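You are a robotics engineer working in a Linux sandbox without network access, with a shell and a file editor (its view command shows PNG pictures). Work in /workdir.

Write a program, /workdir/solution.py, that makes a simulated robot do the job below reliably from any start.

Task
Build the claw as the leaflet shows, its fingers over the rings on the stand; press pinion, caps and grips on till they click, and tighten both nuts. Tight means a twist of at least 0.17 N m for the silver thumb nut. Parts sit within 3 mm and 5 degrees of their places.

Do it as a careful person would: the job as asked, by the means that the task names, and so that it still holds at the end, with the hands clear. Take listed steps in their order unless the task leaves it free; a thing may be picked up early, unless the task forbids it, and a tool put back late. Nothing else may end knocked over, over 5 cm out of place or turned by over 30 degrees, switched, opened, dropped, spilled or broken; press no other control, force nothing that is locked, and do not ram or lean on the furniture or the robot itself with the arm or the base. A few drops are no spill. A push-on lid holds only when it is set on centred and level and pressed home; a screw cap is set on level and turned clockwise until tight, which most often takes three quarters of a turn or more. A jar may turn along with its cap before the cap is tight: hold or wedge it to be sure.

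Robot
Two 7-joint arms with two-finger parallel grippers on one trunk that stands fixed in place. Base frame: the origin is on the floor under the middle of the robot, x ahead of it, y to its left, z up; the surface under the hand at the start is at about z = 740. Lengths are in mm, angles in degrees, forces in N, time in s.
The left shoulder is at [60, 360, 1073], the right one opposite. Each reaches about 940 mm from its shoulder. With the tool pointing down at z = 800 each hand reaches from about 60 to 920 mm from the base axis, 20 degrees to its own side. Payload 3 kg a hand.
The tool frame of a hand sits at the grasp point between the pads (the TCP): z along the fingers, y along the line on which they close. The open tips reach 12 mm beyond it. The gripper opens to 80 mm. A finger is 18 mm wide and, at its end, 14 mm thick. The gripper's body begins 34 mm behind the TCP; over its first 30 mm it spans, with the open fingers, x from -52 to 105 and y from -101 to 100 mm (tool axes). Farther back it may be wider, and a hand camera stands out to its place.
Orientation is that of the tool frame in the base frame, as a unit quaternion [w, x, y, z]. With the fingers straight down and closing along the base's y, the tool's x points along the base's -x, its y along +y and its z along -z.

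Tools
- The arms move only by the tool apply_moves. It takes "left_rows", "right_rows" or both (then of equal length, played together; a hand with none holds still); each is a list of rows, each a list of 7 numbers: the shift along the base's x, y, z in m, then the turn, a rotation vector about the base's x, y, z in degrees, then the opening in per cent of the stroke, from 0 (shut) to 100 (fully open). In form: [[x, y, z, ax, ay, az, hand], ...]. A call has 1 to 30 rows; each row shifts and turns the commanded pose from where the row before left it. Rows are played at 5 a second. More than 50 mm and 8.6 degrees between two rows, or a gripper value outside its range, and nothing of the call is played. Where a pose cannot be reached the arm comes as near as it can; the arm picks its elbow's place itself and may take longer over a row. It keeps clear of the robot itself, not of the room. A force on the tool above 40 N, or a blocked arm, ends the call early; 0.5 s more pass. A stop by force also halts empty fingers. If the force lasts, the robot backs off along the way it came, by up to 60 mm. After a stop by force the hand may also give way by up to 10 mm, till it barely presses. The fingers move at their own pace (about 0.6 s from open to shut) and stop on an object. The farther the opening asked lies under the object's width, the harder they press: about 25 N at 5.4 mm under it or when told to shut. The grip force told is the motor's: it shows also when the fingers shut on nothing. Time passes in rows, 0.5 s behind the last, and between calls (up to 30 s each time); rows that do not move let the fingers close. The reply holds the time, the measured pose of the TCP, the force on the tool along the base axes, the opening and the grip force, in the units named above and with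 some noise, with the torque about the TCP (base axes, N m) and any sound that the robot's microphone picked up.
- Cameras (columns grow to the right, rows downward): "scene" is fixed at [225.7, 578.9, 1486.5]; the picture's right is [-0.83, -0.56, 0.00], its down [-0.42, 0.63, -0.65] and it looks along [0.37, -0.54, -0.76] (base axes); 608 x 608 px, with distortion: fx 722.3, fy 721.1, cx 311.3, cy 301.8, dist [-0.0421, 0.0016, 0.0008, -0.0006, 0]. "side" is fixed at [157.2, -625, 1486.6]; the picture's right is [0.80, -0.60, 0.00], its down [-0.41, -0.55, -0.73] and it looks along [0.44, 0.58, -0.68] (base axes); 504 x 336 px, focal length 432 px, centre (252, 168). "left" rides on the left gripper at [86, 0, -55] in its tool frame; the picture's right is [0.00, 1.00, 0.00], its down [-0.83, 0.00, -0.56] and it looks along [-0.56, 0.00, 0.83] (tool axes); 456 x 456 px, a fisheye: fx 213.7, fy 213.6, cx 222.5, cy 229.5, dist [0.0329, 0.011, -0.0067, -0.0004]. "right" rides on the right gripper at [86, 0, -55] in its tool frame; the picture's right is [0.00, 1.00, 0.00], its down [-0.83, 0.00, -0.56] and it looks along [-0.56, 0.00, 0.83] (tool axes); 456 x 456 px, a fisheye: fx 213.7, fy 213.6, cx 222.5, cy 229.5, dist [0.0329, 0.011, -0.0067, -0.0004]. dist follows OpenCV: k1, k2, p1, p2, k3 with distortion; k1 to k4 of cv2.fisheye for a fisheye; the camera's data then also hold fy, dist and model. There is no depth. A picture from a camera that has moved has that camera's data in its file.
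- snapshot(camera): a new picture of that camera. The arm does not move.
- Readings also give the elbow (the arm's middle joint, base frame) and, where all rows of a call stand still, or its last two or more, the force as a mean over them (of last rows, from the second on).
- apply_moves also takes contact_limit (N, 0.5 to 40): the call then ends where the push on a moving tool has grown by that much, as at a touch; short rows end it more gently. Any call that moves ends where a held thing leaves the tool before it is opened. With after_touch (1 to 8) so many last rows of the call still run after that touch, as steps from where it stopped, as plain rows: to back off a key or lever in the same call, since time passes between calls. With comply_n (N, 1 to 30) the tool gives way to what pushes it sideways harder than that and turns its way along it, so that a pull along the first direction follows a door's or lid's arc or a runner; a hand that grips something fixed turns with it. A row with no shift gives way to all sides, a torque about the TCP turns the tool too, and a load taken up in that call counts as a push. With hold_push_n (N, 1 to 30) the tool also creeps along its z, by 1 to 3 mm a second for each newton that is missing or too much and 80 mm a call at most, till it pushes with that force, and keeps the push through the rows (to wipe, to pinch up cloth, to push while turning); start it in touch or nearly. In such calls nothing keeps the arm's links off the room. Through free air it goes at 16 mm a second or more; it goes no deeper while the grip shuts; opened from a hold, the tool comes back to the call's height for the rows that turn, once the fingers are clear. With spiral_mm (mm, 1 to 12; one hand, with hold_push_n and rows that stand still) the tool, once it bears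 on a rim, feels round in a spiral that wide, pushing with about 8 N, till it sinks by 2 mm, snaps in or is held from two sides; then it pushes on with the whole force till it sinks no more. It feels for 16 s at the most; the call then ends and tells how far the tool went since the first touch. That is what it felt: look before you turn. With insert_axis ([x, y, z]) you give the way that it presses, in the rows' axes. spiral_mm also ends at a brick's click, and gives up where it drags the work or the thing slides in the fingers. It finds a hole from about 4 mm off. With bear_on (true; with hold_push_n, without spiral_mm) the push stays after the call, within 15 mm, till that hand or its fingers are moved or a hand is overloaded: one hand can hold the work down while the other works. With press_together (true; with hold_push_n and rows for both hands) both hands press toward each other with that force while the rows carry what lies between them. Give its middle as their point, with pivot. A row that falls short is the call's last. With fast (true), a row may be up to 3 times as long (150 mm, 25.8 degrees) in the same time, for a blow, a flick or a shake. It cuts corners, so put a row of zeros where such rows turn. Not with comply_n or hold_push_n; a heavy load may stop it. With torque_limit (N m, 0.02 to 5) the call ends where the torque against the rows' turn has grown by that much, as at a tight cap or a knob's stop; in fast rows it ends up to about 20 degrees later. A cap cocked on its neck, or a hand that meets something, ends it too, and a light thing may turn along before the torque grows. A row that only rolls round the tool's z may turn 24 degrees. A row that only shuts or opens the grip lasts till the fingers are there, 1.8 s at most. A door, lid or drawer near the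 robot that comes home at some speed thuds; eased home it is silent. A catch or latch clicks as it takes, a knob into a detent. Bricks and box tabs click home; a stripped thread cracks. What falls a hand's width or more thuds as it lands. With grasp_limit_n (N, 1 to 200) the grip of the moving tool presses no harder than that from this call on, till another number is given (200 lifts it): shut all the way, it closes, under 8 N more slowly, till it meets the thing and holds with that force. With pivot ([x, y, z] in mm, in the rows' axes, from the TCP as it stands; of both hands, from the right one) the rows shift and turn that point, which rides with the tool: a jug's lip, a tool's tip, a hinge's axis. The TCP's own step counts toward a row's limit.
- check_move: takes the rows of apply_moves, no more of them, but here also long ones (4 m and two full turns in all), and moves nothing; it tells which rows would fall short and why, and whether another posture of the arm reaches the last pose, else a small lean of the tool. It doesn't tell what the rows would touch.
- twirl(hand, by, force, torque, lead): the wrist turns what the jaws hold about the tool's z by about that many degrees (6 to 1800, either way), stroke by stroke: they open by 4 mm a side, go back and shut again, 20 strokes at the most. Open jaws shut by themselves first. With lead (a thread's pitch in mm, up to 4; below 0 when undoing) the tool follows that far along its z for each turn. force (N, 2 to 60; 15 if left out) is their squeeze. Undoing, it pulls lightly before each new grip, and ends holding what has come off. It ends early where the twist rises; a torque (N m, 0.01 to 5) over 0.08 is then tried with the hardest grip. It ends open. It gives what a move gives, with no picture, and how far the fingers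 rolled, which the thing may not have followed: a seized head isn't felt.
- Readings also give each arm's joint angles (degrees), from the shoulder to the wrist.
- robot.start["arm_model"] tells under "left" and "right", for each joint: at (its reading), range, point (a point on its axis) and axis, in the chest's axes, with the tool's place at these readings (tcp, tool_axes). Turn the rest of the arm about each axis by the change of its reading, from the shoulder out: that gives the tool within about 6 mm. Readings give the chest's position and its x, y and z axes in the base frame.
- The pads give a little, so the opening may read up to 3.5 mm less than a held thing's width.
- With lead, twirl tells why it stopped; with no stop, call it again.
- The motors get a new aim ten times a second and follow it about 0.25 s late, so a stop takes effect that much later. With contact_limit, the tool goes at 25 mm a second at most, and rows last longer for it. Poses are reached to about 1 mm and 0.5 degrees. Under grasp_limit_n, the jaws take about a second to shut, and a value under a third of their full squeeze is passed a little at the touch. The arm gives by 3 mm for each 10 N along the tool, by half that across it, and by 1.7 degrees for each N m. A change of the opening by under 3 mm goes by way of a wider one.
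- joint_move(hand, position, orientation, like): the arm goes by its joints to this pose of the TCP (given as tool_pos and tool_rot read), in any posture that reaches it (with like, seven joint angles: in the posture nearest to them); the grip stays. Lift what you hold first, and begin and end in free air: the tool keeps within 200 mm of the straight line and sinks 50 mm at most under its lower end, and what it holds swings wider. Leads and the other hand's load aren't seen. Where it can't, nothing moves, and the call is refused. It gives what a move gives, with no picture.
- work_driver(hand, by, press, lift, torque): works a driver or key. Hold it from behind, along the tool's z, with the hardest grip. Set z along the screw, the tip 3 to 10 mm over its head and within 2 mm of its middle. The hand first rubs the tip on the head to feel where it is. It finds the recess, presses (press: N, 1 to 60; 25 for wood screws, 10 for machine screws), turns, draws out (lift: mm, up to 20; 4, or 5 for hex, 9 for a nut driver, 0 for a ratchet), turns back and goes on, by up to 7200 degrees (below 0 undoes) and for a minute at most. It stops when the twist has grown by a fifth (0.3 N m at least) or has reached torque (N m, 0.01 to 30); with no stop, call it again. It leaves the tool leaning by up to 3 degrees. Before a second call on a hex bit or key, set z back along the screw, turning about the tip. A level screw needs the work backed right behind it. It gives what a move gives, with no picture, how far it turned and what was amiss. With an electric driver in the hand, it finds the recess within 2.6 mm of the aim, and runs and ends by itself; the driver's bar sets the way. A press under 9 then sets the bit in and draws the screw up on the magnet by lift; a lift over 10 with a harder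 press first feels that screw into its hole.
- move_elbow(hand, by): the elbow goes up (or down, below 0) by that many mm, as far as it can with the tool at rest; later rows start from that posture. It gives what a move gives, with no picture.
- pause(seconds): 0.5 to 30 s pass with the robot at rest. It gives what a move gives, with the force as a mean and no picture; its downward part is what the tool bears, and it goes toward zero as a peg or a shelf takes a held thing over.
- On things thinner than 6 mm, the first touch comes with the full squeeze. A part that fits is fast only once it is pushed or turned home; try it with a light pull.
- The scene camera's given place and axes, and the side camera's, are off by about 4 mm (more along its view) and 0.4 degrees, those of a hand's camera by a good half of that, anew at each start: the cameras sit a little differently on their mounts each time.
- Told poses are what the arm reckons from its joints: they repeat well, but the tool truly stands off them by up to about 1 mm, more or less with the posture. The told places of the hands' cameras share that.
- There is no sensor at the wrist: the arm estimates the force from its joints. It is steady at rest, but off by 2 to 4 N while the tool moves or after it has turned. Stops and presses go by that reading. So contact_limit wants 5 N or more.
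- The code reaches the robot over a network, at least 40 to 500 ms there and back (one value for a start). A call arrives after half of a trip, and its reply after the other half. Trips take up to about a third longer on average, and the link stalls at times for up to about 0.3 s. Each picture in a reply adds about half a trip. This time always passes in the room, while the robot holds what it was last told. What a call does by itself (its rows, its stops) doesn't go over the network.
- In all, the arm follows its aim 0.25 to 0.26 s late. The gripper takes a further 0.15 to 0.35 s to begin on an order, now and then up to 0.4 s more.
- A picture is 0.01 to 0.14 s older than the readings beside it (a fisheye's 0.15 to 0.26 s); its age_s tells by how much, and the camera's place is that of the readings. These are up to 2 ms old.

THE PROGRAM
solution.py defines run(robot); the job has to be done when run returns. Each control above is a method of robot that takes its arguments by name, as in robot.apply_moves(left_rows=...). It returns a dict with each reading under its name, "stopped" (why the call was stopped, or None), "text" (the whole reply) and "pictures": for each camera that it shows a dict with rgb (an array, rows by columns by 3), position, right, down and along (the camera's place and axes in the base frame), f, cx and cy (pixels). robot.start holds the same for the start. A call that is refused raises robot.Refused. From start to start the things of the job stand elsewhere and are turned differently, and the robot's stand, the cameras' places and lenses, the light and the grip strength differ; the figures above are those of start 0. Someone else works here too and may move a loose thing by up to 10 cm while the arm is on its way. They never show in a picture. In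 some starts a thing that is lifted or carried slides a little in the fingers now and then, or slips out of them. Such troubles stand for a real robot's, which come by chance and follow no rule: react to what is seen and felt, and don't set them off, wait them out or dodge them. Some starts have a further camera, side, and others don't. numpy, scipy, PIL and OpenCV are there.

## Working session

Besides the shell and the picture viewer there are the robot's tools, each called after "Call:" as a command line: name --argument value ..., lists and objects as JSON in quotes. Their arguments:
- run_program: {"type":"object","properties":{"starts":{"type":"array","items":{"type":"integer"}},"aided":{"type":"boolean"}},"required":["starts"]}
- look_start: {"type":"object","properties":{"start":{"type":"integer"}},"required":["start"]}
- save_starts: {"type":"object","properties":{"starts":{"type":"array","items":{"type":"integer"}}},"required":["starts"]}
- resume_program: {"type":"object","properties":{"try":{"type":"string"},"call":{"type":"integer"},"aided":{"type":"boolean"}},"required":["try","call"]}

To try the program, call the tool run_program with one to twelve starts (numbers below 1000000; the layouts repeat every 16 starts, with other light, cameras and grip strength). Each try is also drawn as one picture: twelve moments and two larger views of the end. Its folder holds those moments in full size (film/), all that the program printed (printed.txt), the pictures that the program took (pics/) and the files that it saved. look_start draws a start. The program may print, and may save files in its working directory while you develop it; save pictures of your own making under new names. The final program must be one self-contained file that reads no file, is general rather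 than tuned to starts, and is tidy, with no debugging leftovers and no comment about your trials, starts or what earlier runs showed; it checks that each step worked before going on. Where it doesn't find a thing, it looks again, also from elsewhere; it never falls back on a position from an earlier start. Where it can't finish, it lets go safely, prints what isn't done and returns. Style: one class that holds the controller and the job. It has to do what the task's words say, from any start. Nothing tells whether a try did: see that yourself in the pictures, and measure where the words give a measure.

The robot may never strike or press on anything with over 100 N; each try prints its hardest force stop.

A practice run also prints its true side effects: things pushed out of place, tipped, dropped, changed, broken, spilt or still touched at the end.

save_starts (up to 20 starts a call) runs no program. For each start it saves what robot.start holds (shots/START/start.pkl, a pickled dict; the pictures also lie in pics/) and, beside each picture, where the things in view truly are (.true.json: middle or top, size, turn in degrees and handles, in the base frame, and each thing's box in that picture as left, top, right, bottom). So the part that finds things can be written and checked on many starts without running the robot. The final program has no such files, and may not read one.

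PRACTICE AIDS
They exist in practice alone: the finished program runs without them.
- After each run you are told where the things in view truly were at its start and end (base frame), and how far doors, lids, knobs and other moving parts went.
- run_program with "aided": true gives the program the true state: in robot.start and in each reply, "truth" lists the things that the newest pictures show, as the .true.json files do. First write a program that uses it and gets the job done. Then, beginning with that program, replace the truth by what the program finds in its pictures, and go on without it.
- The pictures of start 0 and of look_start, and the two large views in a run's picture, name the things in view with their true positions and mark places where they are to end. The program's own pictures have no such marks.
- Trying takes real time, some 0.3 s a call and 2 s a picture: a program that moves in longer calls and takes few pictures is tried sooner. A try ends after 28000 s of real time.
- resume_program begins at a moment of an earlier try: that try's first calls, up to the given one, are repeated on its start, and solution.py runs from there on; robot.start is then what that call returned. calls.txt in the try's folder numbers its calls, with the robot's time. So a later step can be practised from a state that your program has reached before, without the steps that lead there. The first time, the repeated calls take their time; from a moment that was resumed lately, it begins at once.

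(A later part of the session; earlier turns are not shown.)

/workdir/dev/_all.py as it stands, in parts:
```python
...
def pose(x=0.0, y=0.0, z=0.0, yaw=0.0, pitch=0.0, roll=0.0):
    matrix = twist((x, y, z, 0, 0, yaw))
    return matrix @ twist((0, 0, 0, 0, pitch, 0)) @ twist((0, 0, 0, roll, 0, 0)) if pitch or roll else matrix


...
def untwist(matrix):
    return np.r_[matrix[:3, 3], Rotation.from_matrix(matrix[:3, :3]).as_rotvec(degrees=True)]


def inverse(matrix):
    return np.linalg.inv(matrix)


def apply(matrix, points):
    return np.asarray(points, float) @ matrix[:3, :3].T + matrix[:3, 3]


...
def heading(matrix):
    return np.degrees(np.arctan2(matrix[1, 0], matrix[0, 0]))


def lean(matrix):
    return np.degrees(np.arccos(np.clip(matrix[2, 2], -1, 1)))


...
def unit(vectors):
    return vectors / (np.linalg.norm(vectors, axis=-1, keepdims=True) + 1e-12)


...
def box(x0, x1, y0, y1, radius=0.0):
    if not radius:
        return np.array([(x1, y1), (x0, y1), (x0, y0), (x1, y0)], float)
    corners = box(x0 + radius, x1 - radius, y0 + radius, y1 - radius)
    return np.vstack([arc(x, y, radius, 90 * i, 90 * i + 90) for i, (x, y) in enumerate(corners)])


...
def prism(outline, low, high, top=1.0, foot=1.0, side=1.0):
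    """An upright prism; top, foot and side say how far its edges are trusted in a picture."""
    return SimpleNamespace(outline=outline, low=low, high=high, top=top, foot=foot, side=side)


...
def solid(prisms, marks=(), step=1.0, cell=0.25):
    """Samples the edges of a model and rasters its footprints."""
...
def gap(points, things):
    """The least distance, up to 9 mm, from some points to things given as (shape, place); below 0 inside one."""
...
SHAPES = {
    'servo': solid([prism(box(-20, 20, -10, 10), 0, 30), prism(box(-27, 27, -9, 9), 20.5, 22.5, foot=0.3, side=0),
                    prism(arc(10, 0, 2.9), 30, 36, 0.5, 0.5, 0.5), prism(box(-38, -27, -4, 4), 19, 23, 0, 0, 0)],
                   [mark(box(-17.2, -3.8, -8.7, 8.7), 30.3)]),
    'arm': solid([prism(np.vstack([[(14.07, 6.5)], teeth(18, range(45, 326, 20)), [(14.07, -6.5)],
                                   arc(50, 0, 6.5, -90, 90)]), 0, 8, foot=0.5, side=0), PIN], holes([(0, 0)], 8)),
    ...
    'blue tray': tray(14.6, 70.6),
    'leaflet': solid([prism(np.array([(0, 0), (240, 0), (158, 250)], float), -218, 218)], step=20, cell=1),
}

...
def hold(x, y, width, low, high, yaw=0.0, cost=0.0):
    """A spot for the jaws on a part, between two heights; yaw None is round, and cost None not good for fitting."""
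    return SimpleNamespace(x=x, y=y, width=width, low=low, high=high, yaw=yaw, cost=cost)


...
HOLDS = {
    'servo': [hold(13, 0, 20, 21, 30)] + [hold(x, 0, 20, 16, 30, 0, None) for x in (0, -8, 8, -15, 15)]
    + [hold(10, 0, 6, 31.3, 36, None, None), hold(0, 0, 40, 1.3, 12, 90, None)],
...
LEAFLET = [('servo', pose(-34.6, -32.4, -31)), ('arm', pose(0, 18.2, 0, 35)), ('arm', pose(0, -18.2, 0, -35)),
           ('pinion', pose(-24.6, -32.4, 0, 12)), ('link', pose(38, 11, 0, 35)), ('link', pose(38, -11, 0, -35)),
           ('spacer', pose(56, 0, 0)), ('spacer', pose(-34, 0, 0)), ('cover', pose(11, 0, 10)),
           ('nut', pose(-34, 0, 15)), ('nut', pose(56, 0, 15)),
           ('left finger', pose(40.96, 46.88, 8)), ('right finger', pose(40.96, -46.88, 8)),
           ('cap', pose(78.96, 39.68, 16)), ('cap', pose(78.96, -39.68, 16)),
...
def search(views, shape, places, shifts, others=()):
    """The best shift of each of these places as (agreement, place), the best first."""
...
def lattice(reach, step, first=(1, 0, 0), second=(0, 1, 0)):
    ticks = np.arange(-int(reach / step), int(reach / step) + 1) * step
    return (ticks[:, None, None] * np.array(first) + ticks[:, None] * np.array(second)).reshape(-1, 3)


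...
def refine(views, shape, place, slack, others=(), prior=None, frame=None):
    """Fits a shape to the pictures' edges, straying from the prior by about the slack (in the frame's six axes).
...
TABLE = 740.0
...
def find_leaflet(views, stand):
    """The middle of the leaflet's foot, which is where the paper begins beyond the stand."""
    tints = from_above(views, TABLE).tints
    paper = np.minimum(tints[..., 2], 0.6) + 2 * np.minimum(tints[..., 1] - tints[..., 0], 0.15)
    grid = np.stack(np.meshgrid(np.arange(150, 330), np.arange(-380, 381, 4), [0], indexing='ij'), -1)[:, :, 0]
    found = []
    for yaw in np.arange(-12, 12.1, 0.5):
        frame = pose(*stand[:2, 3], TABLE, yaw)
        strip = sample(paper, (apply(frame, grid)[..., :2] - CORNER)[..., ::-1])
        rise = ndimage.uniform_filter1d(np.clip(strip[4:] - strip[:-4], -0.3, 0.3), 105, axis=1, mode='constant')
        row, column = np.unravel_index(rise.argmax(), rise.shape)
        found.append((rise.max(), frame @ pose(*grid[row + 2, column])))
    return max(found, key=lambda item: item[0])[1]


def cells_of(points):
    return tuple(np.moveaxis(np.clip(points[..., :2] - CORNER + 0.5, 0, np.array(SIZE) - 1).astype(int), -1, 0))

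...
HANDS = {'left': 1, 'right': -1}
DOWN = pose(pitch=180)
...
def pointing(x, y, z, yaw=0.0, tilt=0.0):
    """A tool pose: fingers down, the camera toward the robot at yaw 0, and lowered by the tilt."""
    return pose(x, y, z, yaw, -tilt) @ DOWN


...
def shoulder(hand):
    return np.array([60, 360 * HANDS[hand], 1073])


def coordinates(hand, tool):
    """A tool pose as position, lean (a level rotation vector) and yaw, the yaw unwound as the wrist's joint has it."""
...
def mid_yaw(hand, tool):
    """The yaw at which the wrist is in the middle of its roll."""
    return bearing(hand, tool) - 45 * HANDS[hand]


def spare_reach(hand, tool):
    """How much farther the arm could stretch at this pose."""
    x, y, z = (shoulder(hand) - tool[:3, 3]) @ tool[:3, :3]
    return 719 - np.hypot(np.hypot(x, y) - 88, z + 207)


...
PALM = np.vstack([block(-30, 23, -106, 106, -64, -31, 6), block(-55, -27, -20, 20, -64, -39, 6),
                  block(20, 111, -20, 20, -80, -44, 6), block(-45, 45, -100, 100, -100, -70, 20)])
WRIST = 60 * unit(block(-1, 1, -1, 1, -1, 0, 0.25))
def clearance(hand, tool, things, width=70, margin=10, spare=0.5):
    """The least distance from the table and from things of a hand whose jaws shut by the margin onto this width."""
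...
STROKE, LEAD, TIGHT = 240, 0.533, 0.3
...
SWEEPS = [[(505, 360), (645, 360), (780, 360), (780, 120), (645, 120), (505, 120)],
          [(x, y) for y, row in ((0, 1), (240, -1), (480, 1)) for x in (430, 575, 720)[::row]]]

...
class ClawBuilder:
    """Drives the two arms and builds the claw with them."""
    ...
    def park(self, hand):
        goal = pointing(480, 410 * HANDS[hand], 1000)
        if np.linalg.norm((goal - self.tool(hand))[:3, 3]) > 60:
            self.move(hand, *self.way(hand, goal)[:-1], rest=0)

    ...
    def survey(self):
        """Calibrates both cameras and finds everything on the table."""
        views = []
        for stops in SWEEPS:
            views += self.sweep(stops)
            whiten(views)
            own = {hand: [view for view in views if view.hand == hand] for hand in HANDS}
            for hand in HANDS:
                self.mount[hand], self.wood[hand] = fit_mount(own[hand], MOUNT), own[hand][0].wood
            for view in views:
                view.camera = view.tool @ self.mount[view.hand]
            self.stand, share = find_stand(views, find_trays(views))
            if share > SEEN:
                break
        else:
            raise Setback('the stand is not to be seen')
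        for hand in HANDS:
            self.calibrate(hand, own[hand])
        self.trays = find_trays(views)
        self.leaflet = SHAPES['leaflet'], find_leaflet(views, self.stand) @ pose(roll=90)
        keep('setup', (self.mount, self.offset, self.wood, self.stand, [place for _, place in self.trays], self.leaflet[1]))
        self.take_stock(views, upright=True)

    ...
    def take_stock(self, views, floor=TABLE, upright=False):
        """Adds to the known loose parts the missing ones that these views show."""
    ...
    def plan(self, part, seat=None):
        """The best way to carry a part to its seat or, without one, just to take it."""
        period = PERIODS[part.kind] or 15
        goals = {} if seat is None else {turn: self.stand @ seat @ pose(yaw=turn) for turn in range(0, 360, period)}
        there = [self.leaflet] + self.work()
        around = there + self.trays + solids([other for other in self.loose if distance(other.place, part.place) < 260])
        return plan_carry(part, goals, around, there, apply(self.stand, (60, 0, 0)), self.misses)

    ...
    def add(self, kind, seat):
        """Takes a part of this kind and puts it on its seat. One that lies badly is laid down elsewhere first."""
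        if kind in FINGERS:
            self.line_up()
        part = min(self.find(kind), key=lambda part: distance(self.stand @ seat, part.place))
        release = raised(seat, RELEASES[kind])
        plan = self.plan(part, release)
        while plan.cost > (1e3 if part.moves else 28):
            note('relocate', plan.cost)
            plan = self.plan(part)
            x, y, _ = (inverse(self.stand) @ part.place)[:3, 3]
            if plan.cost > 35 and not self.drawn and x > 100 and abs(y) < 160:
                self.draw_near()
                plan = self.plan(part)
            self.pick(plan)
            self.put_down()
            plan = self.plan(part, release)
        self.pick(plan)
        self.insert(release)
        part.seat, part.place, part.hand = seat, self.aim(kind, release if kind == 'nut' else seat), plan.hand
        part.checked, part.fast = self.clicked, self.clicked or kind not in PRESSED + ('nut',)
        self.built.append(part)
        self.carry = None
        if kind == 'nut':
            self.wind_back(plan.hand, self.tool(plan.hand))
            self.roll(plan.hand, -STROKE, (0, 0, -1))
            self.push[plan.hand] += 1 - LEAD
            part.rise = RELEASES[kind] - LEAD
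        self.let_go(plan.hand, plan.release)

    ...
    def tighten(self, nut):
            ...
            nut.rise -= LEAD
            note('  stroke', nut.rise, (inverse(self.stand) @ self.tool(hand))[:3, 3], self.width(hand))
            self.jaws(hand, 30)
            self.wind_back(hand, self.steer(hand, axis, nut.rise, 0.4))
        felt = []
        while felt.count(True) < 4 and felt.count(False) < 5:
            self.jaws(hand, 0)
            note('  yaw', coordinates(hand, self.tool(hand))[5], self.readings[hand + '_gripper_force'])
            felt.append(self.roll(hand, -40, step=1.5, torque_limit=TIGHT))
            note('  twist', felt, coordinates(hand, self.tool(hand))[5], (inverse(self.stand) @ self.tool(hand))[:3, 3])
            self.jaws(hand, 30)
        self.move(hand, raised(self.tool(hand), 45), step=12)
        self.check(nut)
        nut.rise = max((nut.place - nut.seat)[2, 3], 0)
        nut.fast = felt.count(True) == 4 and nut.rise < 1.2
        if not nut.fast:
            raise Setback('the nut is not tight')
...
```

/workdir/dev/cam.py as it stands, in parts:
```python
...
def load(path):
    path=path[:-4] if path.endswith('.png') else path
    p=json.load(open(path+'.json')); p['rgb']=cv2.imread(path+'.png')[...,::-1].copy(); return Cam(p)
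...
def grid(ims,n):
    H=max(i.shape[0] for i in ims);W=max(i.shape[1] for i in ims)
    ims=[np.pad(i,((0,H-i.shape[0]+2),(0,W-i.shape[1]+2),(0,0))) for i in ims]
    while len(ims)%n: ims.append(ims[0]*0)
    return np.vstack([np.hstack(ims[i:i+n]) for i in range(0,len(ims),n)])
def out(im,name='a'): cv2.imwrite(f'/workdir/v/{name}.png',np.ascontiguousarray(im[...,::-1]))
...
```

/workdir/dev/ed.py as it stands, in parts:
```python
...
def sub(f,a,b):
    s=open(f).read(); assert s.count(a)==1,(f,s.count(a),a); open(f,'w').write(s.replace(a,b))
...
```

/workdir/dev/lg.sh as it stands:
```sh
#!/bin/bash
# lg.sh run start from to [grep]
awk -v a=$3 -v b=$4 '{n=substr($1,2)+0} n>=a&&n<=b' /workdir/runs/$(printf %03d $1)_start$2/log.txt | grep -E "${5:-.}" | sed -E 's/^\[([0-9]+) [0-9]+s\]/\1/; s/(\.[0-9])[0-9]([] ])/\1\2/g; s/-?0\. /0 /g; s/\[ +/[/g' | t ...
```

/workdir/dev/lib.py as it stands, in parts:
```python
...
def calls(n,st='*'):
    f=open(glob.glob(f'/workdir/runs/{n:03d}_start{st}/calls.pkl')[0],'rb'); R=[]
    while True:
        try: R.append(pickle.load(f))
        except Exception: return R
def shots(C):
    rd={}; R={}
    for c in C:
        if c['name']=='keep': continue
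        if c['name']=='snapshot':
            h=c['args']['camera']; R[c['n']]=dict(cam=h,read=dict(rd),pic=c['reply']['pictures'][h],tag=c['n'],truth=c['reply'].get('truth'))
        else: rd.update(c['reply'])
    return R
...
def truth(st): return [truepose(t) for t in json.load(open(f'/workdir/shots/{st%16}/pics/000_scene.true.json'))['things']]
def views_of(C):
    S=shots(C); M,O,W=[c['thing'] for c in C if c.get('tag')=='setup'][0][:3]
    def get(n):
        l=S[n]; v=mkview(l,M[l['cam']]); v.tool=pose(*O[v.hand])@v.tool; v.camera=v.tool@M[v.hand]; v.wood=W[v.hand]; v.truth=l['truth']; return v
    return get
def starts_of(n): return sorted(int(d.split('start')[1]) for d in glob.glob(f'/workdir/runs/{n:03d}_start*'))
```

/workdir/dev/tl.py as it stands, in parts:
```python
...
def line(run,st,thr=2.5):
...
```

```bash
cd /workdir/dev && ls && cat build.py x3.py ed.py lib.py t9.py t3.py ev.sh
```

```text
_all.py
aid.py
ba.pkl
ba.py
ba2.py
ba3.py
ba4.py
ba5.py
ba6.py
base.py
build.py
cam.py
dry.py
e.py
e0.py
e1.py
ed.py
ev.sh
feel.py
ff.pkl
hh.pkl
jt.py
lg.sh
lib.py
mm.pkl
mm6.pkl
n.py
pp.pkl
q.py
src_v1
src_v2
standcams.pkl
t1.py
t10.py
t11.py
t2.py
t3.py
t4.py
t5.py
t6.py
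t7.py
t8.py
t9.py
tl.py
tune.py
wrap.py
x1.py
x2.py
x3.py
x4.py
import sys,glob
s=''.join(open(f).read() for f in sorted(glob.glob('/workdir/src/*.py')))
if sys.argv[1:]==['final']:
    import re
    s=''.join(l for l in s.splitlines(True) if not re.match(r'\s*(note|keep)\(',l))
else:
    for f in sys.argv[1:]: s+='\n'+open(f'/workdir/dev/{f}.py').read()
    s+=open('/workdir/dev/wrap.py').read()
open('/workdir/solution.py','w').write(s.rstrip()+'\n'); compile(s,'solution.py','exec'); print(len(s.splitlines()),'lines')
LIMIT = 1700
def run(robot):
    b = ClawBuilder(robot)
    b.build()
    note('END', b.done)
    robot.snapshot(camera='scene')
    keep('final', [v.tool for v in b.overlooks(b.nearer_hand())])
    place, share = find_stand(b.sweep(SWEEPS[0]), b.trays)
    note('refound', untwist(inverse(b.stand) @ place), share)
A,B,C,D,R,J=('/workdir/src/'+x+'.py' for x in('a_geometry','b_kit','c_vision','d_table','e_robot','f_job'))
def sub(f,a,b):
    s=open(f).read(); assert s.count(a)==1,(f,s.count(a),a); open(f,'w').write(s.replace(a,b))
def redef(f,name,text):
    """replace def name(...) block"""
    import re
    s=open(f).read(); m=re.search(r'^( *)def '+name+r'\(',s,re.M); assert m,name
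    ind=len(m.group(1)); e=re.compile(r'\n+(?= {0,%d}\S)|\n*\Z'%ind).search(s,m.end())
    open(f,'w').write(s[:m.start()]+text.strip('\n')+s[e.start():])
import glob,pickle,json,sys,time,os
sys.path.insert(0,'/workdir/dev')
open('/workdir/dev/_all.py','w').write(''.join(open(_f).read() for _f in sorted(glob.glob('/workdir/src/*.py'))))
exec(compile(open('/workdir/dev/_all.py').read(),'/workdir/dev/_all.py','exec'))
from cam import grid,out,getlog
np.set_printoptions(suppress=True,linewidth=220,precision=2)
NOM=MOUNT
def note(*a): print(*[round(float(x), 2) if isinstance(x, (float, np.floating)) else x for x in a])
def keep(*a): pass
def toolof(rd,h):
    T=np.eye(4); T[:3,:3]=Rotation.from_quat(rd[h+'_tool_rot'],scalar_first=True).as_matrix(); T[:3,3]=rd[h+'_tool_pos']; return T
def mkview(l,mount=NOM):
    h=l['cam']; rd=l['read']; T=toolof(rd,h)
    rgb=l['pic']['rgb'].astype(np.float32)
    return SimpleNamespace(rgb=rgb,lens=l['pic'],tool=T,camera=T@mount,width=rd[h+'_gripper_width'],hand=h,grain=grain(rgb,0.02),tag=l['tag'])
def calls(n,st='*'):
    f=open(glob.glob(f'/workdir/runs/{n:03d}_start{st}/calls.pkl')[0],'rb'); R=[]
    while True:
        try: R.append(pickle.load(f))
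        except Exception: return R
def shots(C):
    rd={}; R={}
    for c in C:
        if c['name']=='keep': continue
        if c['name']=='snapshot':
            h=c['args']['camera']; R[c['n']]=dict(cam=h,read=dict(rd),pic=c['reply']['pictures'][h],tag=c['n'],truth=c['reply'].get('truth'))
        else: rd.update(c['reply'])
    return R
def show(view,items,size=300,pad=8,text='',others=(),gain=1.0,draw=True):
    """items: list of (shape,place); crop round the first"""
    S=[outline(view,s,p,others) for s,p in items]
    at=pixels(view,apply(items[0][1],items[0][0].points)); at=np.clip(at,0,456); lo,hi=at.min(0),at.max(0); c=(lo+hi)/2; w=max(hi-lo)+2*pad; k=size/w
    M=np.array([[-k,0,size/2+k*c[0]],[0,-k,size/2+k*c[1]]]); im=np.clip(cv2.warpAffine(view.rgb,M,(size,size),flags=cv2.INTER_CUBIC)*gain,0,255).astype(np.uint8)
    if draw:
      for s in S:
        for p in s.at@M[:,:2].T+M[:,2]: cv2.circle(im,tuple(np.round(p*16).astype(int)),12,(0,255,0),-1,cv2.LINE_AA,4)
    cv2.putText(im,text,(2,12),0,0.42,(255,0,255)); return im
TK={'blue servo':'servo','geared arm':'arm','straight link':'link','left claw finger':'left finger','right claw finger':'right finger','short brass spacer':'spacer','claw cover':'cover','red pinion':'pinion','push-on cap':'cap','rubber grip':'grip','silver thumb nut':'nut','claw body':'stand'}
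TC={'servo':(-5.5,0),'arm':(18.3,0),'link':(25,0),'left finger':(49.5,-13.45),'right finger':(49.5,13.45),'stand':(45,0)}
def truepose(t):
    k=TK[t['name']]; c=TC.get(k,(0,0)); return k,pose(*t['centre'][:2],t['foot_top_z'][0]+(48 if k=='stand' else 0),t['yaw']+90)@pose(-c[0],-c[1])
def truth(st): return [truepose(t) for t in json.load(open(f'/workdir/shots/{st%16}/pics/000_scene.true.json'))['things']]
def views_of(C):
    S=shots(C); M,O,W=[c['thing'] for c in C if c.get('tag')=='setup'][0][:3]
    def get(n):
        l=S[n]; v=mkview(l,M[l['cam']]); v.tool=pose(*O[v.hand])@v.tool; v.camera=v.tool@M[v.hand]; v.wood=W[v.hand]; v.truth=l['truth']; return v
    return get
def starts_of(n): return sorted(int(d.split('start')[1]) for d in glob.glob(f'/workdir/runs/{n:03d}_start*'))
from lib import *
run=int(sys.argv[1])
for st in [int(a) for a in sys.argv[2:]] or starts_of(run):
    C=calls(run,st); V=views_of(C); F=[c for c in C if c.get('tag')=='final']
    if not F: continue
    n=F[0]['n']; ns=[k for k in shots(C) if k<=n][-3:]; vs=[V(k) for k in ns]
    S=[c['thing'] for c in C if c.get('tag')=='stand'][-1]; S=raised(S,DECK-S[2,3])
    oth=lambda S,but=-1:[(SHAPES[k],S@p) for i,(k,p) in enumerate(LEAFLET) if i!=but]
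    S3,sh=refine(vs,SHAPES['stand'],S,(2,2,.3,0,0,1),oth(S))
    print(st,vs[0].hand,round(sh,2),'stand singles',*[untwist(inverse(S3@pose(90))@refine([v],SHAPES['stand'],S,(2,2,.3,0,0,1),oth(S))[0]@pose(90))[[0,1,5]].round(1) for v in vs])
    for name,views in (('all',vs),('v0',vs[:1]),('v1',vs[1:2])):
        Sx=refine(views,SHAPES['stand'],S,(2,2,.3,0,0,1),oth(S))[0]; o=[]
        for i in (15,16,17,18):
            k,p=LEAFLET[i]; s0=search(views,SHAPES[k],[Sx@p],lattice(4,.5),oth(Sx,i))[0][1]
            q,sh=refine(views,SHAPES[k],s0,(2,2,0,0,0,0),oth(Sx,i)); o.append(f'{(inverse(Sx@p)@q)[:2,3].round(1)} {sh:.2f}')
        print('    ',name,*o)
from lib import *
FF=pickle.load(open('ff.pkl','rb')); PP=pickle.load(open('pp.pkl','rb'))
for st in [int(a) for a in sys.argv[1:]]:
    b=ClawBuilder.__new__(ClawBuilder); F,Lf=FF[st]
    b.stand=F['stand'][0]; b.trays=[(SHAPES[k],F[k][0]) for k in F if k!='stand']; b.leaflet=SHAPES['leaflet'],Lf@pose(roll=90); b.loose=list(PP[st]); b.built=[]; b.misses=[]
    if st==10: b.stand=b.stand@pose(-40)
    t=time.time(); o=[]
    for kind,seat in LEAFLET:
        part=min(b.find(kind),key=lambda p:np.linalg.norm((b.stand@seat-p.place)[:3,3])); t1=time.time()
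        p=b.plan(part,raised(seat,RELEASES[kind]))
        def d(p): return f"{p.cost:.0f}"+(f"{p.hand[0]} t{180-lean(p.grasp):.0f} o{p.opening-p.width:.0f}/{p.release-p.width:.0f}" if p.cost<np.inf else '')
        s=f"{kind[:6]} {d(p)}".replace(' t0','').replace(' o10/10','')
        if p.cost>28:
            p=b.plan(part); s+=' REL '+d(p); x,y,_=(inverse(b.stand)@part.place)[:3,3]
            if p.cost>35 and x>100 and abs(y)<160: b.stand=b.stand@pose(-40); s+=' DRAW '+d(b.plan(part))
        elif p.cost<16: s=''
        if time.time()-t1>5: s+=f' ({time.time()-t1:.0f}s)'
        o.append(s); b.loose=[x for x in b.loose if x is not part]; part.seat=part.place=seat; b.built.append(part)
    print(st,f'{time.time()-t:.0f}s',' | '.join(x for x in o if x),flush=True)
#!/bin/bash
# ev.sh RUN [starts]: notable events
r=$(printf %03d $1); shift
for s in ${@:-$(ls -d /workdir/runs/${r}_start* | sed 's/.*start//' | sort -n)}; do echo "== $s: $(grep -E "SETBACK|relocate|drawn|unwind|straighten|REFUSED|END" /workdir/runs/${r}_start$s/log.txt | sed -E 's/^\[([0-9]+) [0-9]+s\]/\1/; s/SETBACK (the )?/!/; s/ \[.*//; s/ (left|right)$//' | cut -c1-70 | tr '\n' ';')"; done
```

```bash
cd /workdir/dev && cat t11.py; cat wrap.py; cat t2.py; cat dry.py; cat x4.py
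```

```text
from lib import *
ims=[]
for st in starts_of(13):
    C=calls(13,st); V=views_of(C); s=[c['thing'] for c in C if c.get('tag')=='setup'][0]
    Lf=s[5]@pose(roll=-90); vs=[V(n) for n in list(shots(C))[:12]]; o=[]
    for hw in (208,210,212):
        sh=solid([prism(box(0,200,-hw,hw),-1,0,foot=0,side=0)],step=4,cell=1)
        t=time.time()
        sc,p=search(vs,sh,[Lf@pose(pitch=-a) for a in (56,57,58,59,60)],lattice(10,1))[0]
        p,share=refine(vs,sh,p,(3,3,0,0,1,1),frame=Lf); d=inverse(Lf)@p
        o.append(f'{d[:2,3].round(1)} {heading(d):.1f} {lean(p):.1f} {share:.2f} |')
    print(st,p[:2,3].round(),*o,round(time.time()-t,1))


# ======== development only
import pickle as _pickle, time as _time
np.set_printoptions(suppress=True, linewidth=220, precision=2)
_LOG = open('log.txt', 'w')
_PKL = open('calls.pkl', 'wb')
_N = [0, 0.0]
def note(*a):
    print(f'[{_N[0]} {_N[1]:.0f}s]', *[round(float(x), 2) if isinstance(x, (float, np.floating)) else x for x in a], file=_LOG, flush=True)
def keep(tag, thing):
    _pickle.dump(dict(n=_N[0], name='keep', tag=tag, thing=thing), _PKL); _PKL.flush()
class _Enough(Exception): pass
class _Spy:
    def __init__(s, r):
        s._r = r; s.start = r.start; s.Refused = r.Refused
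        _pickle.dump(dict(n=0, name='start', args={}, reply=dict(r.start)), _PKL)
    def __getattr__(s, name):
        def f(**kw):
            _N[0] += 1
            if _N[1] > globals().get('LIMIT', 1e9): raise _Enough()
            try: r = getattr(s._r, name)(**kw)
            except s._r.Refused as e: note('REFUSED', name, str(e)[:300]); raise
            _N[1] = r.get('time', _N[1])
            _pickle.dump(dict(n=_N[0], name=name, args=kw, reply=dict(r)), _PKL); _PKL.flush()
            if r.get('stopped') and 'asked' not in r['stopped']: note('STOPPED', r['stopped'][:300])
            return r
        return f
_run = run
def run(robot):
    t = _time.process_time()
    try: _run(_Spy(robot))
    except _Enough: print('time limit')
    finally: note('cpu', _time.process_time() - t)
from lib import *
M6=pickle.load(open('mm6.pkl','rb')); FF=pickle.load(open('ff.pkl','rb')); PP={}
def note(*a): pass
for st in range(12):
    V=[mkview(l,pose(.3,0,-1.5)@M6[st,l['cam']]) for l in getlog(6,st)]; whiten(V)
    F,Lf=FF[st]; t=time.time()
    b=ClawBuilder.__new__(ClawBuilder); b.stand=F['stand'][0]; b.trays=[(SHAPES[k],F[k][0]) for k in F if k!='stand']; b.leaflet=SHAPES['leaflet'],Lf@pose(roll=90); b.loose=[]; b.built=[]; b.doubts=[]
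    if st==0: print(untwist(inverse(b.stand)@find_stand(V,find_trays(V))[0]))
    b.take_stock(V,upright=True); P=PP[st]=b.loose
    err=[(k,round(e,1)) for k,T in truth(st) if k!='stand' for e in [min([np.linalg.norm((T-p.place)[:3,3]) for p in P if p.kind==k]+[999])] if e>2.5]
    print(st,round(time.time()-t,1),len(P),'low',[(p.kind,round(float(p.score),2)) for p in P if p.score<.33],'err',err,'lean',[(p.kind,round(lean(p.place))) for p in P if lean(p.place)>1],flush=True)
pickle.dump(PP,open('pp.pkl','wb'))
from lib import *
import random
FF=pickle.load(open('ff.pkl','rb')); PP=pickle.load(open('pp.pkl','rb'))
C=calls(10,2); PIC=[c for c in C if c['name']=='snapshot'][-1]['reply']['pictures']; PIC=list(PIC.values())[0]
LOG=[]
def note(*a): LOG.append(a)
class Fake:
    class Refused(Exception): pass
    def __init__(s): s.start=dict(C[0]['reply']); s.r=dict(s.start); s.t=0
    def apply_moves(s,**k):
        stop=None
        for h in HANDS:
            rows=k.get(h+'_rows',[]); assert len(rows)<=30; json.dumps(rows)
            for r in rows:
                assert np.linalg.norm(r[:3])<=.05 and (np.linalg.norm(r[3:6])<=8.6 or r[3]==r[4]==0 and abs(r[5])<=24)
                s.r[h+'_tool_pos']=list(np.add(s.r[h+'_tool_pos'],np.multiply(r[:3],1000)))
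                s.r[h+'_tool_rot']=list((Rotation.from_rotvec(r[3:6],degrees=True)*Rotation.from_quat(s.r[h+'_tool_rot'],scalar_first=True)).as_quat(scalar_first=True))
                s.r[h+'_gripper_width']=r[6]*.8 if r[6] else s.w
            s.t+=len(rows)*.2
        s.t+=.7
        if 'torque_limit' in k: stop='as much as was asked'
        return dict(s.r,stopped=stop,heard='snap' if 'contact_limit' in k and s.snap() else None)
    def snapshot(s,camera): return dict(pictures={camera:PIC},stopped=None)
class B(ClawBuilder):
    def survey(b):
        F,Lf=FF[ST]; b.stand=F['stand'][0]; b.trays=[(SHAPES[k],F[k][0]) for k in F if k!='stand']; b.leaflet=SHAPES['leaflet'],Lf@pose(roll=90); b.loose=list(PP[ST])
    def pick(b,p): b.robot.w=getattr(p,'width',0)-1; super().pick(p)
    def see_loose(b,*a): pass
    def see_held(b,v):
        if random.random()<.1: raise Setback('x')
        return b.carry.held
    def see_stand(b,*a): pass
    def see_built(b,v,p,o=()):
        if not hasattr(p,'once'): p.once=1; super().see_built(v,p,o)
        if p.kind in BARS+FINGERS: p.place=p.seat; p.place=random.choice(leeway(p,8)) if random.random()<.15 else p.seat
        if p.kind=='nut': p.place=raised(p.seat,4.5 if p.once==1 else 0); p.once+=1
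        return True
ST=int(sys.argv[1]); f=Fake(); b=B(f); f.snap=lambda: (b.carry.part.kind if b.carry else 'cap') in PRESSED and random.random()<.3
b.build(); print(f.t,Counter(a[0] for a in LOG),[a for a in LOG if a[0]=='SETBACK'])
def run(robot):
    b = ClawBuilder(robot)
    def say(t, h, r=None):
        note(t, coordinates(h, b.tool(h)).round(1), np.round(b.readings[h + '_joint angles']), np.round(b.readings[h + '_elbow']), r['text'].split('\n')[-1][:200] if r else '', r['stopped'] if r else '')
    def up(h, by=300):
        try: say(f'elbow {by}', h, b.call('move_elbow', hand=h, by=by))
        except Setback as e: note(e)
    h = 'right'
    for goal in (pointing(660, 0, 870, 150), pointing(470, -20, 870, 90), pointing(555, -268, 870, 48), pointing(760, 40, 880, 30, 20), pointing(420, -200, 870, 0), pointing(480, -400, 1000)):
        b.travel(h, goal); say('at', h)
        up(h); up(h, -15); up(h); 
        b.play({h: [b.row(h)] * 3}); say('rest', h)
    b.travel(h, pointing(660, 0, 870, 150)); up(h, -90)
    b.travel(h, pointing(470, -20, 870, 90)); say('at', h)
    b.travel(h, pointing(480, -250, 1000)); say('flipped', h)
    up(h); up(h)
    b.travel(h, pointing(660, 0, 900, 0)); say('at', h); up(h)
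    r = b.call('joint_move', hand=h, position=list(b.readings[h + '_tool_pos']), orientation=list(b.readings[h + '_tool_rot']), like=list(robot.start[h + '_joint angles'])); say('jm', h, r)
```

```bash
cd /workdir/dev && cat > e.py <<'EOF'
from ed import *
sub(B,"""    'leaflet': solid([prism(np.array([(0, 0), (240, 0), (158, 250)], float), -218, 218)], step=20, cell=1),
""","""    'sheet': solid([prism(box(0, 200, -210, 210), -1, 0, foot=0, side=0)], step=4, cell=1),
    'easel': solid([prism(np.array([(-4, 0), (240, 0), (131, 265)], float), -214, 214)], step=20, cell=1),
""")
sub(D,"""        found.append((rise.max(), frame @ pose(*grid[row + 2, column])))
    return max(found, key=lambda item: item[0])[1]
""","""        found.append((rise.max(), frame @ pose(*grid[row + 2, column])))
    foot, slope = max(found, key=lambda item: item[0])[1], pose(pitch=-63)
    sheet = search(views, SHAPES['sheet'], [foot @ slope], lattice(10, 1))[0][1]
    sheet = refine(views, SHAPES['sheet'], sheet, (3, 3, 0, 0, 0, 1), frame=foot)[0]
    return sheet @ inverse(slope)
""")
sub(J,"self.leaflet = SHAPES['leaflet'],","self.leaflet = SHAPES['easel'],")
sub(B,"[hold(13, 0, 20, 21, 30)]","[hold(15.5, 0, 20, 21, 30)]")
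sub(J,"(1e3 if part.moves else 28)","(1e3 if part.moves else 20)")
sub(J,"for y, row in ((0, 1), (240, -1), (480, 1))","for y, row in ((120, 1), (300, -1), (480, 1))")
sub(J,"pointing(480, 410 * HANDS[hand], 1000)","pointing(480, 400 * HANDS[hand], 1000)")
sub(J,"torque_limit=TIGHT))","torque_limit=TIGHT - 0.02 * felt.count(False)))")
EOF
python e.py && sed -i "s/SHAPES\['leaflet'\]/SHAPES['easel']/" t2.py t3.py dry.py && cat > t11.py <<'EOF'
from lib import *
ims=[]
for st in starts_of(13):
    C=calls(13,st); V=views_of(C); s=[c['thing'] for c in C if c.get('tag')=='setup'][0]
    Lf=s[5]@pose(roll=-90); vs=[V(n) for n in list(shots(C))[:12]]; t=time.time()
    p=find_leaflet(vs,s[3]); print(st,p[:3,3].round(1),round(heading(p),1),untwist(inverse(Lf)@p).round(1),round(time.time()-t,1))
EOF
python t11.py; bash lg.sh 13 20 0 3000 'SETBACK|relocate|pick|=====' | tail -20
```

```text
16 [850.8 -75.2 740. ] -1.5 [ 1.2 -1.4  0.   0.   0.   0.5] 2.8
17 [855.1 -43.2 740. ] -0.1 [ 0.6 -1.1  0.  -0.  -0.  -0.1] 2.0
18 [826.4  87.2 740. ] 0.3 [ 1.3  0.8  0.   0.  -0.  -0.2] 1.7
20 [827.7 -44.7 740. ] 0.3 [ 0.5  2.6  0.  -0.   0.   0.3] 3.5
21 [847.1  54.6 740. ] 2.8 [ 1.8  1.   0.   0.  -0.   0.3] 2.2
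23 [840.2  59.7 740. ] -3.4 [ 0.3 -0.6  0.  -0.  -0.   0.1] 4.0
24 [890.3  10.  740. ] -3.9 [ 1.4  2.6  0.  -0.   0.   0.1] 3.3
25 [894.3  -9.3 740. ] 0.1 [ 1.4  0.7  0.  -0.  -0.   0.1] 2.8
26 [944.7  39.4 740. ] 0.1 [ 1.6  0.8  0.  -0.  -0.  -0.4] 3.6
27 [892.9 -57.6 740. ] -0.4 [ 2.1  0.6  0.  -0.  -0.   0.1] 3.3
28 [905.2 -29.1 740. ] -1.0 [ 2.2 -1.4  0.  -0.  -0.   0. ] 3.5
31 [845.5  77.2 740. ] -3.0 [ 1.1 -0.7  0.  -0.  -0.   0. ] 2.2
436 relocate inf
436 SETBACK the jaws find no good hold on the part
436 ===== 16 cap
436 relocate inf
436 SETBACK the jaws find no good hold on the part
436 ===== 16 cap
436 relocate inf
436 SETBACK the jaws find no good hold on the part
436 ===== 16 cap
436 relocate inf
436 SETBACK the jaws find no good hold on the part
436 ===== 16 cap
436 relocate inf
436 SETBACK the jaws find no good hold on the part
436 ===== 16 cap
436 relocate inf
436 SETBACK the jaws find no good hold on the part
436 ===== 16 cap
436 relocate inf
436 SETBACK the jaws find no good hold on the part
```

```bash
cd /workdir/dev && cat > t12.py <<'EOF'
from lib import *
# replay survey of a run -> planner state
def state(run,st):
    import os
    f=f'/tmp/state_{run}_{st}.pkl'
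    C=calls(run,st); V=views_of(C); s=[c['thing'] for c in C if c.get('tag')=='setup'][0]
    b=ClawBuilder.__new__(ClawBuilder); vs=[V(n) for n in list(shots(C))[:12]]
    b.stand=s[3]; b.trays=[(SHAPES[k],p) for k,p in zip(('blue tray','dark tray'),s[4])]; b.loose=[]; b.built=[]; b.doubts=[]; b.misses=[]
    if os.path.exists(f): Lf,b.loose=pickle.load(open(f,'rb')); b.leaflet=SHAPES['easel'],Lf
    else:
        b.leaflet=SHAPES['easel'],find_leaflet(vs,b.stand)@pose(roll=90); b.take_stock(vs,upright=True); pickle.dump((b.leaflet[1],b.loose),open(f,'wb'))
    return b
def d(p): return f"{p.cost:.0f}"+(f"{p.hand[0]} t{180-lean(p.grasp):.0f} o{p.opening-p.width:.0f}/{p.release-p.width:.0f}" if p.cost<np.inf else '')
if __name__=='__main__':
    b=state(13,20)
    cap=max([p for p in b.loose if p.kind=='cap'],key=lambda p:p.place[0,3]); print(cap.place[:3,3])
    p0=cap.place.copy()
    for dx,dy in ((0,0),(2,0),(0,2),(3,3),(0,5),(6,0),(-20,0),(-20,8),(-40,10)):
        cap.place=pose(dx,dy)@p0; t=time.time()
        p=b.plan(cap); q=b.plan(cap,LEAFLET[16][1])
        print(dx,dy,d(p),d(q),*( (coordinates(p.hand,cap.place@p.grasp).round(),round(spare_reach(p.hand,cap.place@p.grasp))) if p.cost<np.inf else ()),round(time.time()-t,1))
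EOF
python t12.py; ls /workdir/runs/013_start20/ /workdir/shots/4/pics
```

```text
stock  740.0
  found pinion [ 680. -417.  740.] 0.23 0.22 lean 0.0
[ 891.41 -291.42  740.  ]
0 0 inf inf 6.9
2 0 inf inf 3.5
0 2 inf inf 4.0
3 3 inf inf 4.3
0 5 inf inf 6.4
6 0 inf inf 4.4
-20 0 32r t30 o10/10 30r t30 o10/10 [ 871. -291.  760.   29.   -9.   72.] 12 2.7
-20 8 inf inf 7.9
-40 10 28r t26 o10/10 35r t40 o10/10 [ 850. -281.  760.   25.   -4.  -85.] 17 4.4
/workdir/runs/013_start20/:
calls.pkl
calls.txt
film
film.png
log.txt
pics
printed.txt
solution.py

/workdir/shots/4/pics:
000_left.json
000_left.png
000_left.true.json
000_right.json
000_right.png
000_right.true.json
000_scene.json
000_scene.png
000_scene.true.json
000_side.json
000_side.png
000_side.true.json
```

View /workdir/shots/4/pics/000_scene.png

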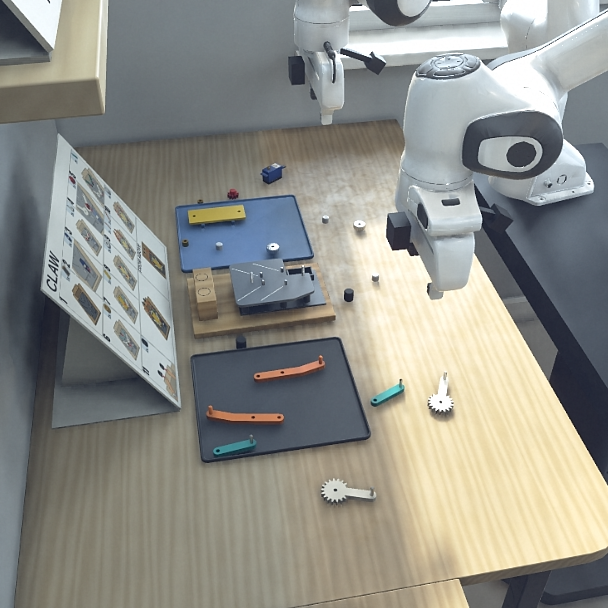

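```bash
cd /workdir/dev && cat > q.py <<'EOF'
from t12 import *
b=state(13,20)
cap=max([p for p in b.loose if p.kind=='cap'],key=lambda p:p.place[0,3])
x,y,z=cap.place[:3,3]; res=[]
for yaw in range(-180,180,4):
  for tilt in range(-65,66,5):
    for roll in (0,-6,6,-12,12,-18,18):
        slant=abs(np.sin(np.radians(roll)))
        corner = 12 * np.cos(np.radians(tilt)) + 9 * abs(np.sin(np.radians(tilt))) + slant * (6.5 + 17)
        tool=pose(x,y,z+2.5+corner,yaw,-tilt,roll)@pose(y=-roll/5.7)@DOWN
        s=spare_reach('right',tool)
        if s>-6 and abs(coordinates('right',tool)[5]-mid_yaw('right',tool))<156:
            c=clearance('right',tool,[b.leaflet]+b.trays,13,6)
            if c>-3: res.append((round(min(s,c),1),round(s,1),round(c,1),yaw,tilt,roll))
for r in (0,6,12,18):
    print(r,*[tuple(map(float,x)) for x in sorted(res,reverse=True) if abs(x[5])==r][:7])
EOF
python q.py
```

```text
0 (-0.0, 40.1, -0.0, 4.0, 30.0, 0.0) (-0.0, 40.0, -0.0, 8.0, 30.0, 0.0) (-0.0, 39.9, -0.0, 0.0, 30.0, 0.0) (-0.0, 39.6, -0.0, 12.0, 30.0, 0.0) (-0.0, 39.4, -0.0, -4.0, 30.0, 0.0) (-0.0, 38.9, -0.0, 16.0, 30.0, 0.0) (-0.0, 38.6, -0.0, -8.0, 30.0, 0.0)
6 (0.2, 2.8, 0.2, 52.0, 30.0, 6.0) (-1.1, -1.1, -0.3, 80.0, 30.0, -6.0) (-1.6, 4.3, -1.6, 76.0, 30.0, -6.0) (-2.7, 9.5, -2.7, 72.0, 30.0, -6.0) (-2.7, -2.7, 0.3, 56.0, 30.0, 6.0) (-2.8, 8.0, -2.8, 48.0, 30.0, 6.0)
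12 (0.1, 5.8, 0.1, 88.0, 30.0, -12.0) (-0.0, -0.0, 0.1, 92.0, 30.0, -12.0) (-0.9, 11.2, -0.9, 84.0, 30.0, -12.0) (-1.4, 1.9, -1.4, 92.0, 25.0, -12.0) (-2.2, -0.8, -2.2, 44.0, 30.0, 12.0) (-2.4, 13.6, -2.4, -100.0, -50.0, 12.0) (-2.7, 16.3, -2.7, 80.0, 30.0, -12.0)
18 (1.0, 3.9, 1.0, 104.0, 25.0, -18.0) (0.8, 9.3, 0.8, 100.0, 25.0, -18.0) (-0.2, 14.3, -0.2, 96.0, 25.0, -18.0) (-0.8, 48.8, -0.8, 40.0, 30.0, -18.0) (-0.8, 48.8, -0.8, -28.0, 30.0, 18.0) (-0.8, 48.8, -0.8, -32.0, 30.0, 18.0) (-0.8, 48.7, -0.8, 44.0, 30.0, -18.0)
```

```bash
cd /workdir/dev && cat > q.py <<'EOF'
from t12 import *
b=state(13,20)
cap=max([p for p in b.loose if p.kind=='cap'],key=lambda p:p.place[0,3])
x,y,z=cap.place[:3,3]; res=[]
for yaw in range(-180,180,3):
  for tilt in np.arange(-65,66,2.5):
    for roll in (0,-6,6,-12,12,-18,18,-24,24):
        slant=abs(np.sin(np.radians(roll)))
        corner = 12 * np.cos(np.radians(tilt)) + 9 * abs(np.sin(np.radians(tilt))) + slant * (6.5 + 17)
        tool=pose(x,y,z+2.5+corner,yaw,-tilt,roll)@pose(y=-roll/5.7)@DOWN
        s=spare_reach('right',tool); h=apply(tool,PALM)[:,2].min()-TABLE
        if s>0 and h>-1 and abs(coordinates('right',tool)[5]-mid_yaw('right',tool))<156:
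            wrist = np.r_[88 * unit(apply(inverse(tool), shoulder('right'))[:2]), -207]
            c=gap(apply(tool,PALM),[b.leaflet]); w=gap(WRIST+apply(tool,wrist),[b.leaflet])
            if min(c,w)>-3: res.append((round(min(s,c,w),1),round(s,1),round(c,1),round(w,1),yaw,tilt,roll))
for r in (0,6,12,18,24):
    print(r,*[tuple(map(float,x)) for x in sorted(res,reverse=True) if abs(x[6])==r][:7])
EOF
python q.py
```

```text
0 (-1.2, 3.9, -1.2, 9.0, 63.0, 30.0, 0.0) (-1.4, 7.7, -1.4, 9.0, 60.0, 30.0, 0.0) (-1.6, 11.3, -1.6, 9.0, 57.0, 30.0, 0.0)
6 (0.1, 0.1, 1.2, 9.0, 54.0, 30.0, 6.0) (-1.0, 4.2, -1.0, 9.0, 51.0, 30.0, 6.0) (-1.0, 1.6, -1.0, 9.0, 78.0, 30.0, -6.0) (-1.9, 5.7, -1.9, 9.0, 75.0, 30.0, -6.0) (-2.0, 0.9, -2.0, 9.0, 51.0, 27.5, 6.0) (-2.7, 9.5, -2.7, 9.0, 72.0, 30.0, -6.0) (-2.8, 8.0, -2.8, 9.0, 48.0, 30.0, 6.0)
12 (2.6, 2.9, 2.6, 9.0, 90.0, 30.0, -12.0) (1.0, 7.2, 1.0, 9.0, 87.0, 30.0, -12.0) (0.1, 3.7, 0.1, 9.0, 90.0, 27.5, -12.0) (-0.9, 11.2, -0.9, 9.0, 84.0, 30.0, -12.0) (-1.0, 0.7, -1.0, 9.0, 93.0, 25.0, -12.0) (-1.1, 7.6, -1.1, 9.0, 87.0, 27.5, -12.0) (-2.2, 15.0, -2.2, 9.0, 81.0, 30.0, -12.0)
18 (6.0, 7.2, 6.0, 9.0, 99.0, 30.0, -18.0) (4.6, 11.6, 4.6, 9.0, 96.0, 30.0, -18.0) (3.5, 8.9, 3.5, 9.0, 99.0, 27.5, -18.0) (3.5, 4.6, 3.5, 9.0, 102.0, 27.5, -18.0) (3.2, 15.8, 3.2, 9.0, 93.0, 30.0, -18.0) (2.5, 2.5, 6.2, 9.0, 102.0, 30.0, -18.0) (2.1, 13.0, 2.1, 9.0, 96.0, 27.5, -18.0)
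24 (6.0, 7.3, 6.0, 9.0, 111.0, 27.5, -24.0) (5.4, 12.0, 5.4, 9.0, 108.0, 27.5, -24.0) (4.9, 16.5, 4.9, 9.0, 105.0, 27.5, -24.0) (4.5, 20.7, 4.5, 9.0, 102.0, 27.5, -24.0) (3.5, 10.2, 3.5, 9.0, 111.0, 25.0, -24.0) (3.1, 24.7, 3.1, 9.0, 99.0, 27.5, -24.0) (2.9, 14.5, 2.9, 9.0, 108.0, 25.0, -24.0)
```

```bash
cd /workdir/dev && cat > q.py <<'EOF'
from lib import *
import matplotlib; matplotlib.use('Agg'); import matplotlib.pyplot as plt
fig,ax=plt.subplots(1,2,figsize=(16,8))
for st in range(16):
    T=truth(st); S=[p for k,p in T if k=='stand'][0]
    for k,p in T:
        c=apply(p,SHAPES[k].centre) if k!='stand' else apply(p,(45,0,0))
        ax[0].text(-c[1],c[0],k[0:2]+str(st),fontsize=7,color='r' if k=='stand' else 'k'); d=c-apply(S,(45,0,0)); ax[1].text(-d[1],d[0],k[0:2]+str(st),fontsize=7)
for s in (1,-1):
    a=np.linspace(-1.5,1.5,99); ax[0].plot(s*360+805*np.sin(a),60+805*np.cos(a))
ax[0].axis([-550,550,300,1000]); ax[1].axis([-550,550,-400,300]); [a.set_aspect(1) for a in ax]; [a.grid() for a in ax]; plt.tight_layout(); plt.savefig('/workdir/v/a.png',dpi=100)
EOF
python q.py 2>&1 | tail -3
```

```text
    import matplotlib; matplotlib.use('Agg'); import matplotlib.pyplot as plt
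    ^^^^^^^^^^^^^^^^^
ModuleNotFoundError: No module named 'matplotlib'
```

```bash
cd /workdir/dev && cat > q.py <<'EOF'
from lib import *
im=np.full((1400,1100,3),255,np.uint8)
for st in range(16):
    T=truth(st); S=[p for k,p in T if k=='stand'][0]
    for k,p in T:
        c=apply(p,SHAPES[k].centre) if k!='stand' else apply(p,(45,0,0)); d=c-apply(S,(45,0,0))
        for q in ((550-c[1],1000-c[0]),(550-d[1],1000-d[0])):
            q=tuple(int(v) for v in q); cv2.circle(im,q,2,(255,0,0) if k=='stand' else (0,0,0),-1); cv2.putText(im,k[:2]+str(st),q,0,.33,(255,0,0) if k=='stand' else (0,0,200))
for s in (1,-1): cv2.ellipse(im,(550+s*360,940),(805,805),0,200,340,(0,160,0))
for g in range(0,1400,100): cv2.line(im,(0,g),(1100,g),(220,220,220)); cv2.line(im,(g+50,0),(g+50,1400),(220,220,220))
out(im)
EOF
python q.py 2>&1 | tail -3
```

```text
(no output)
```

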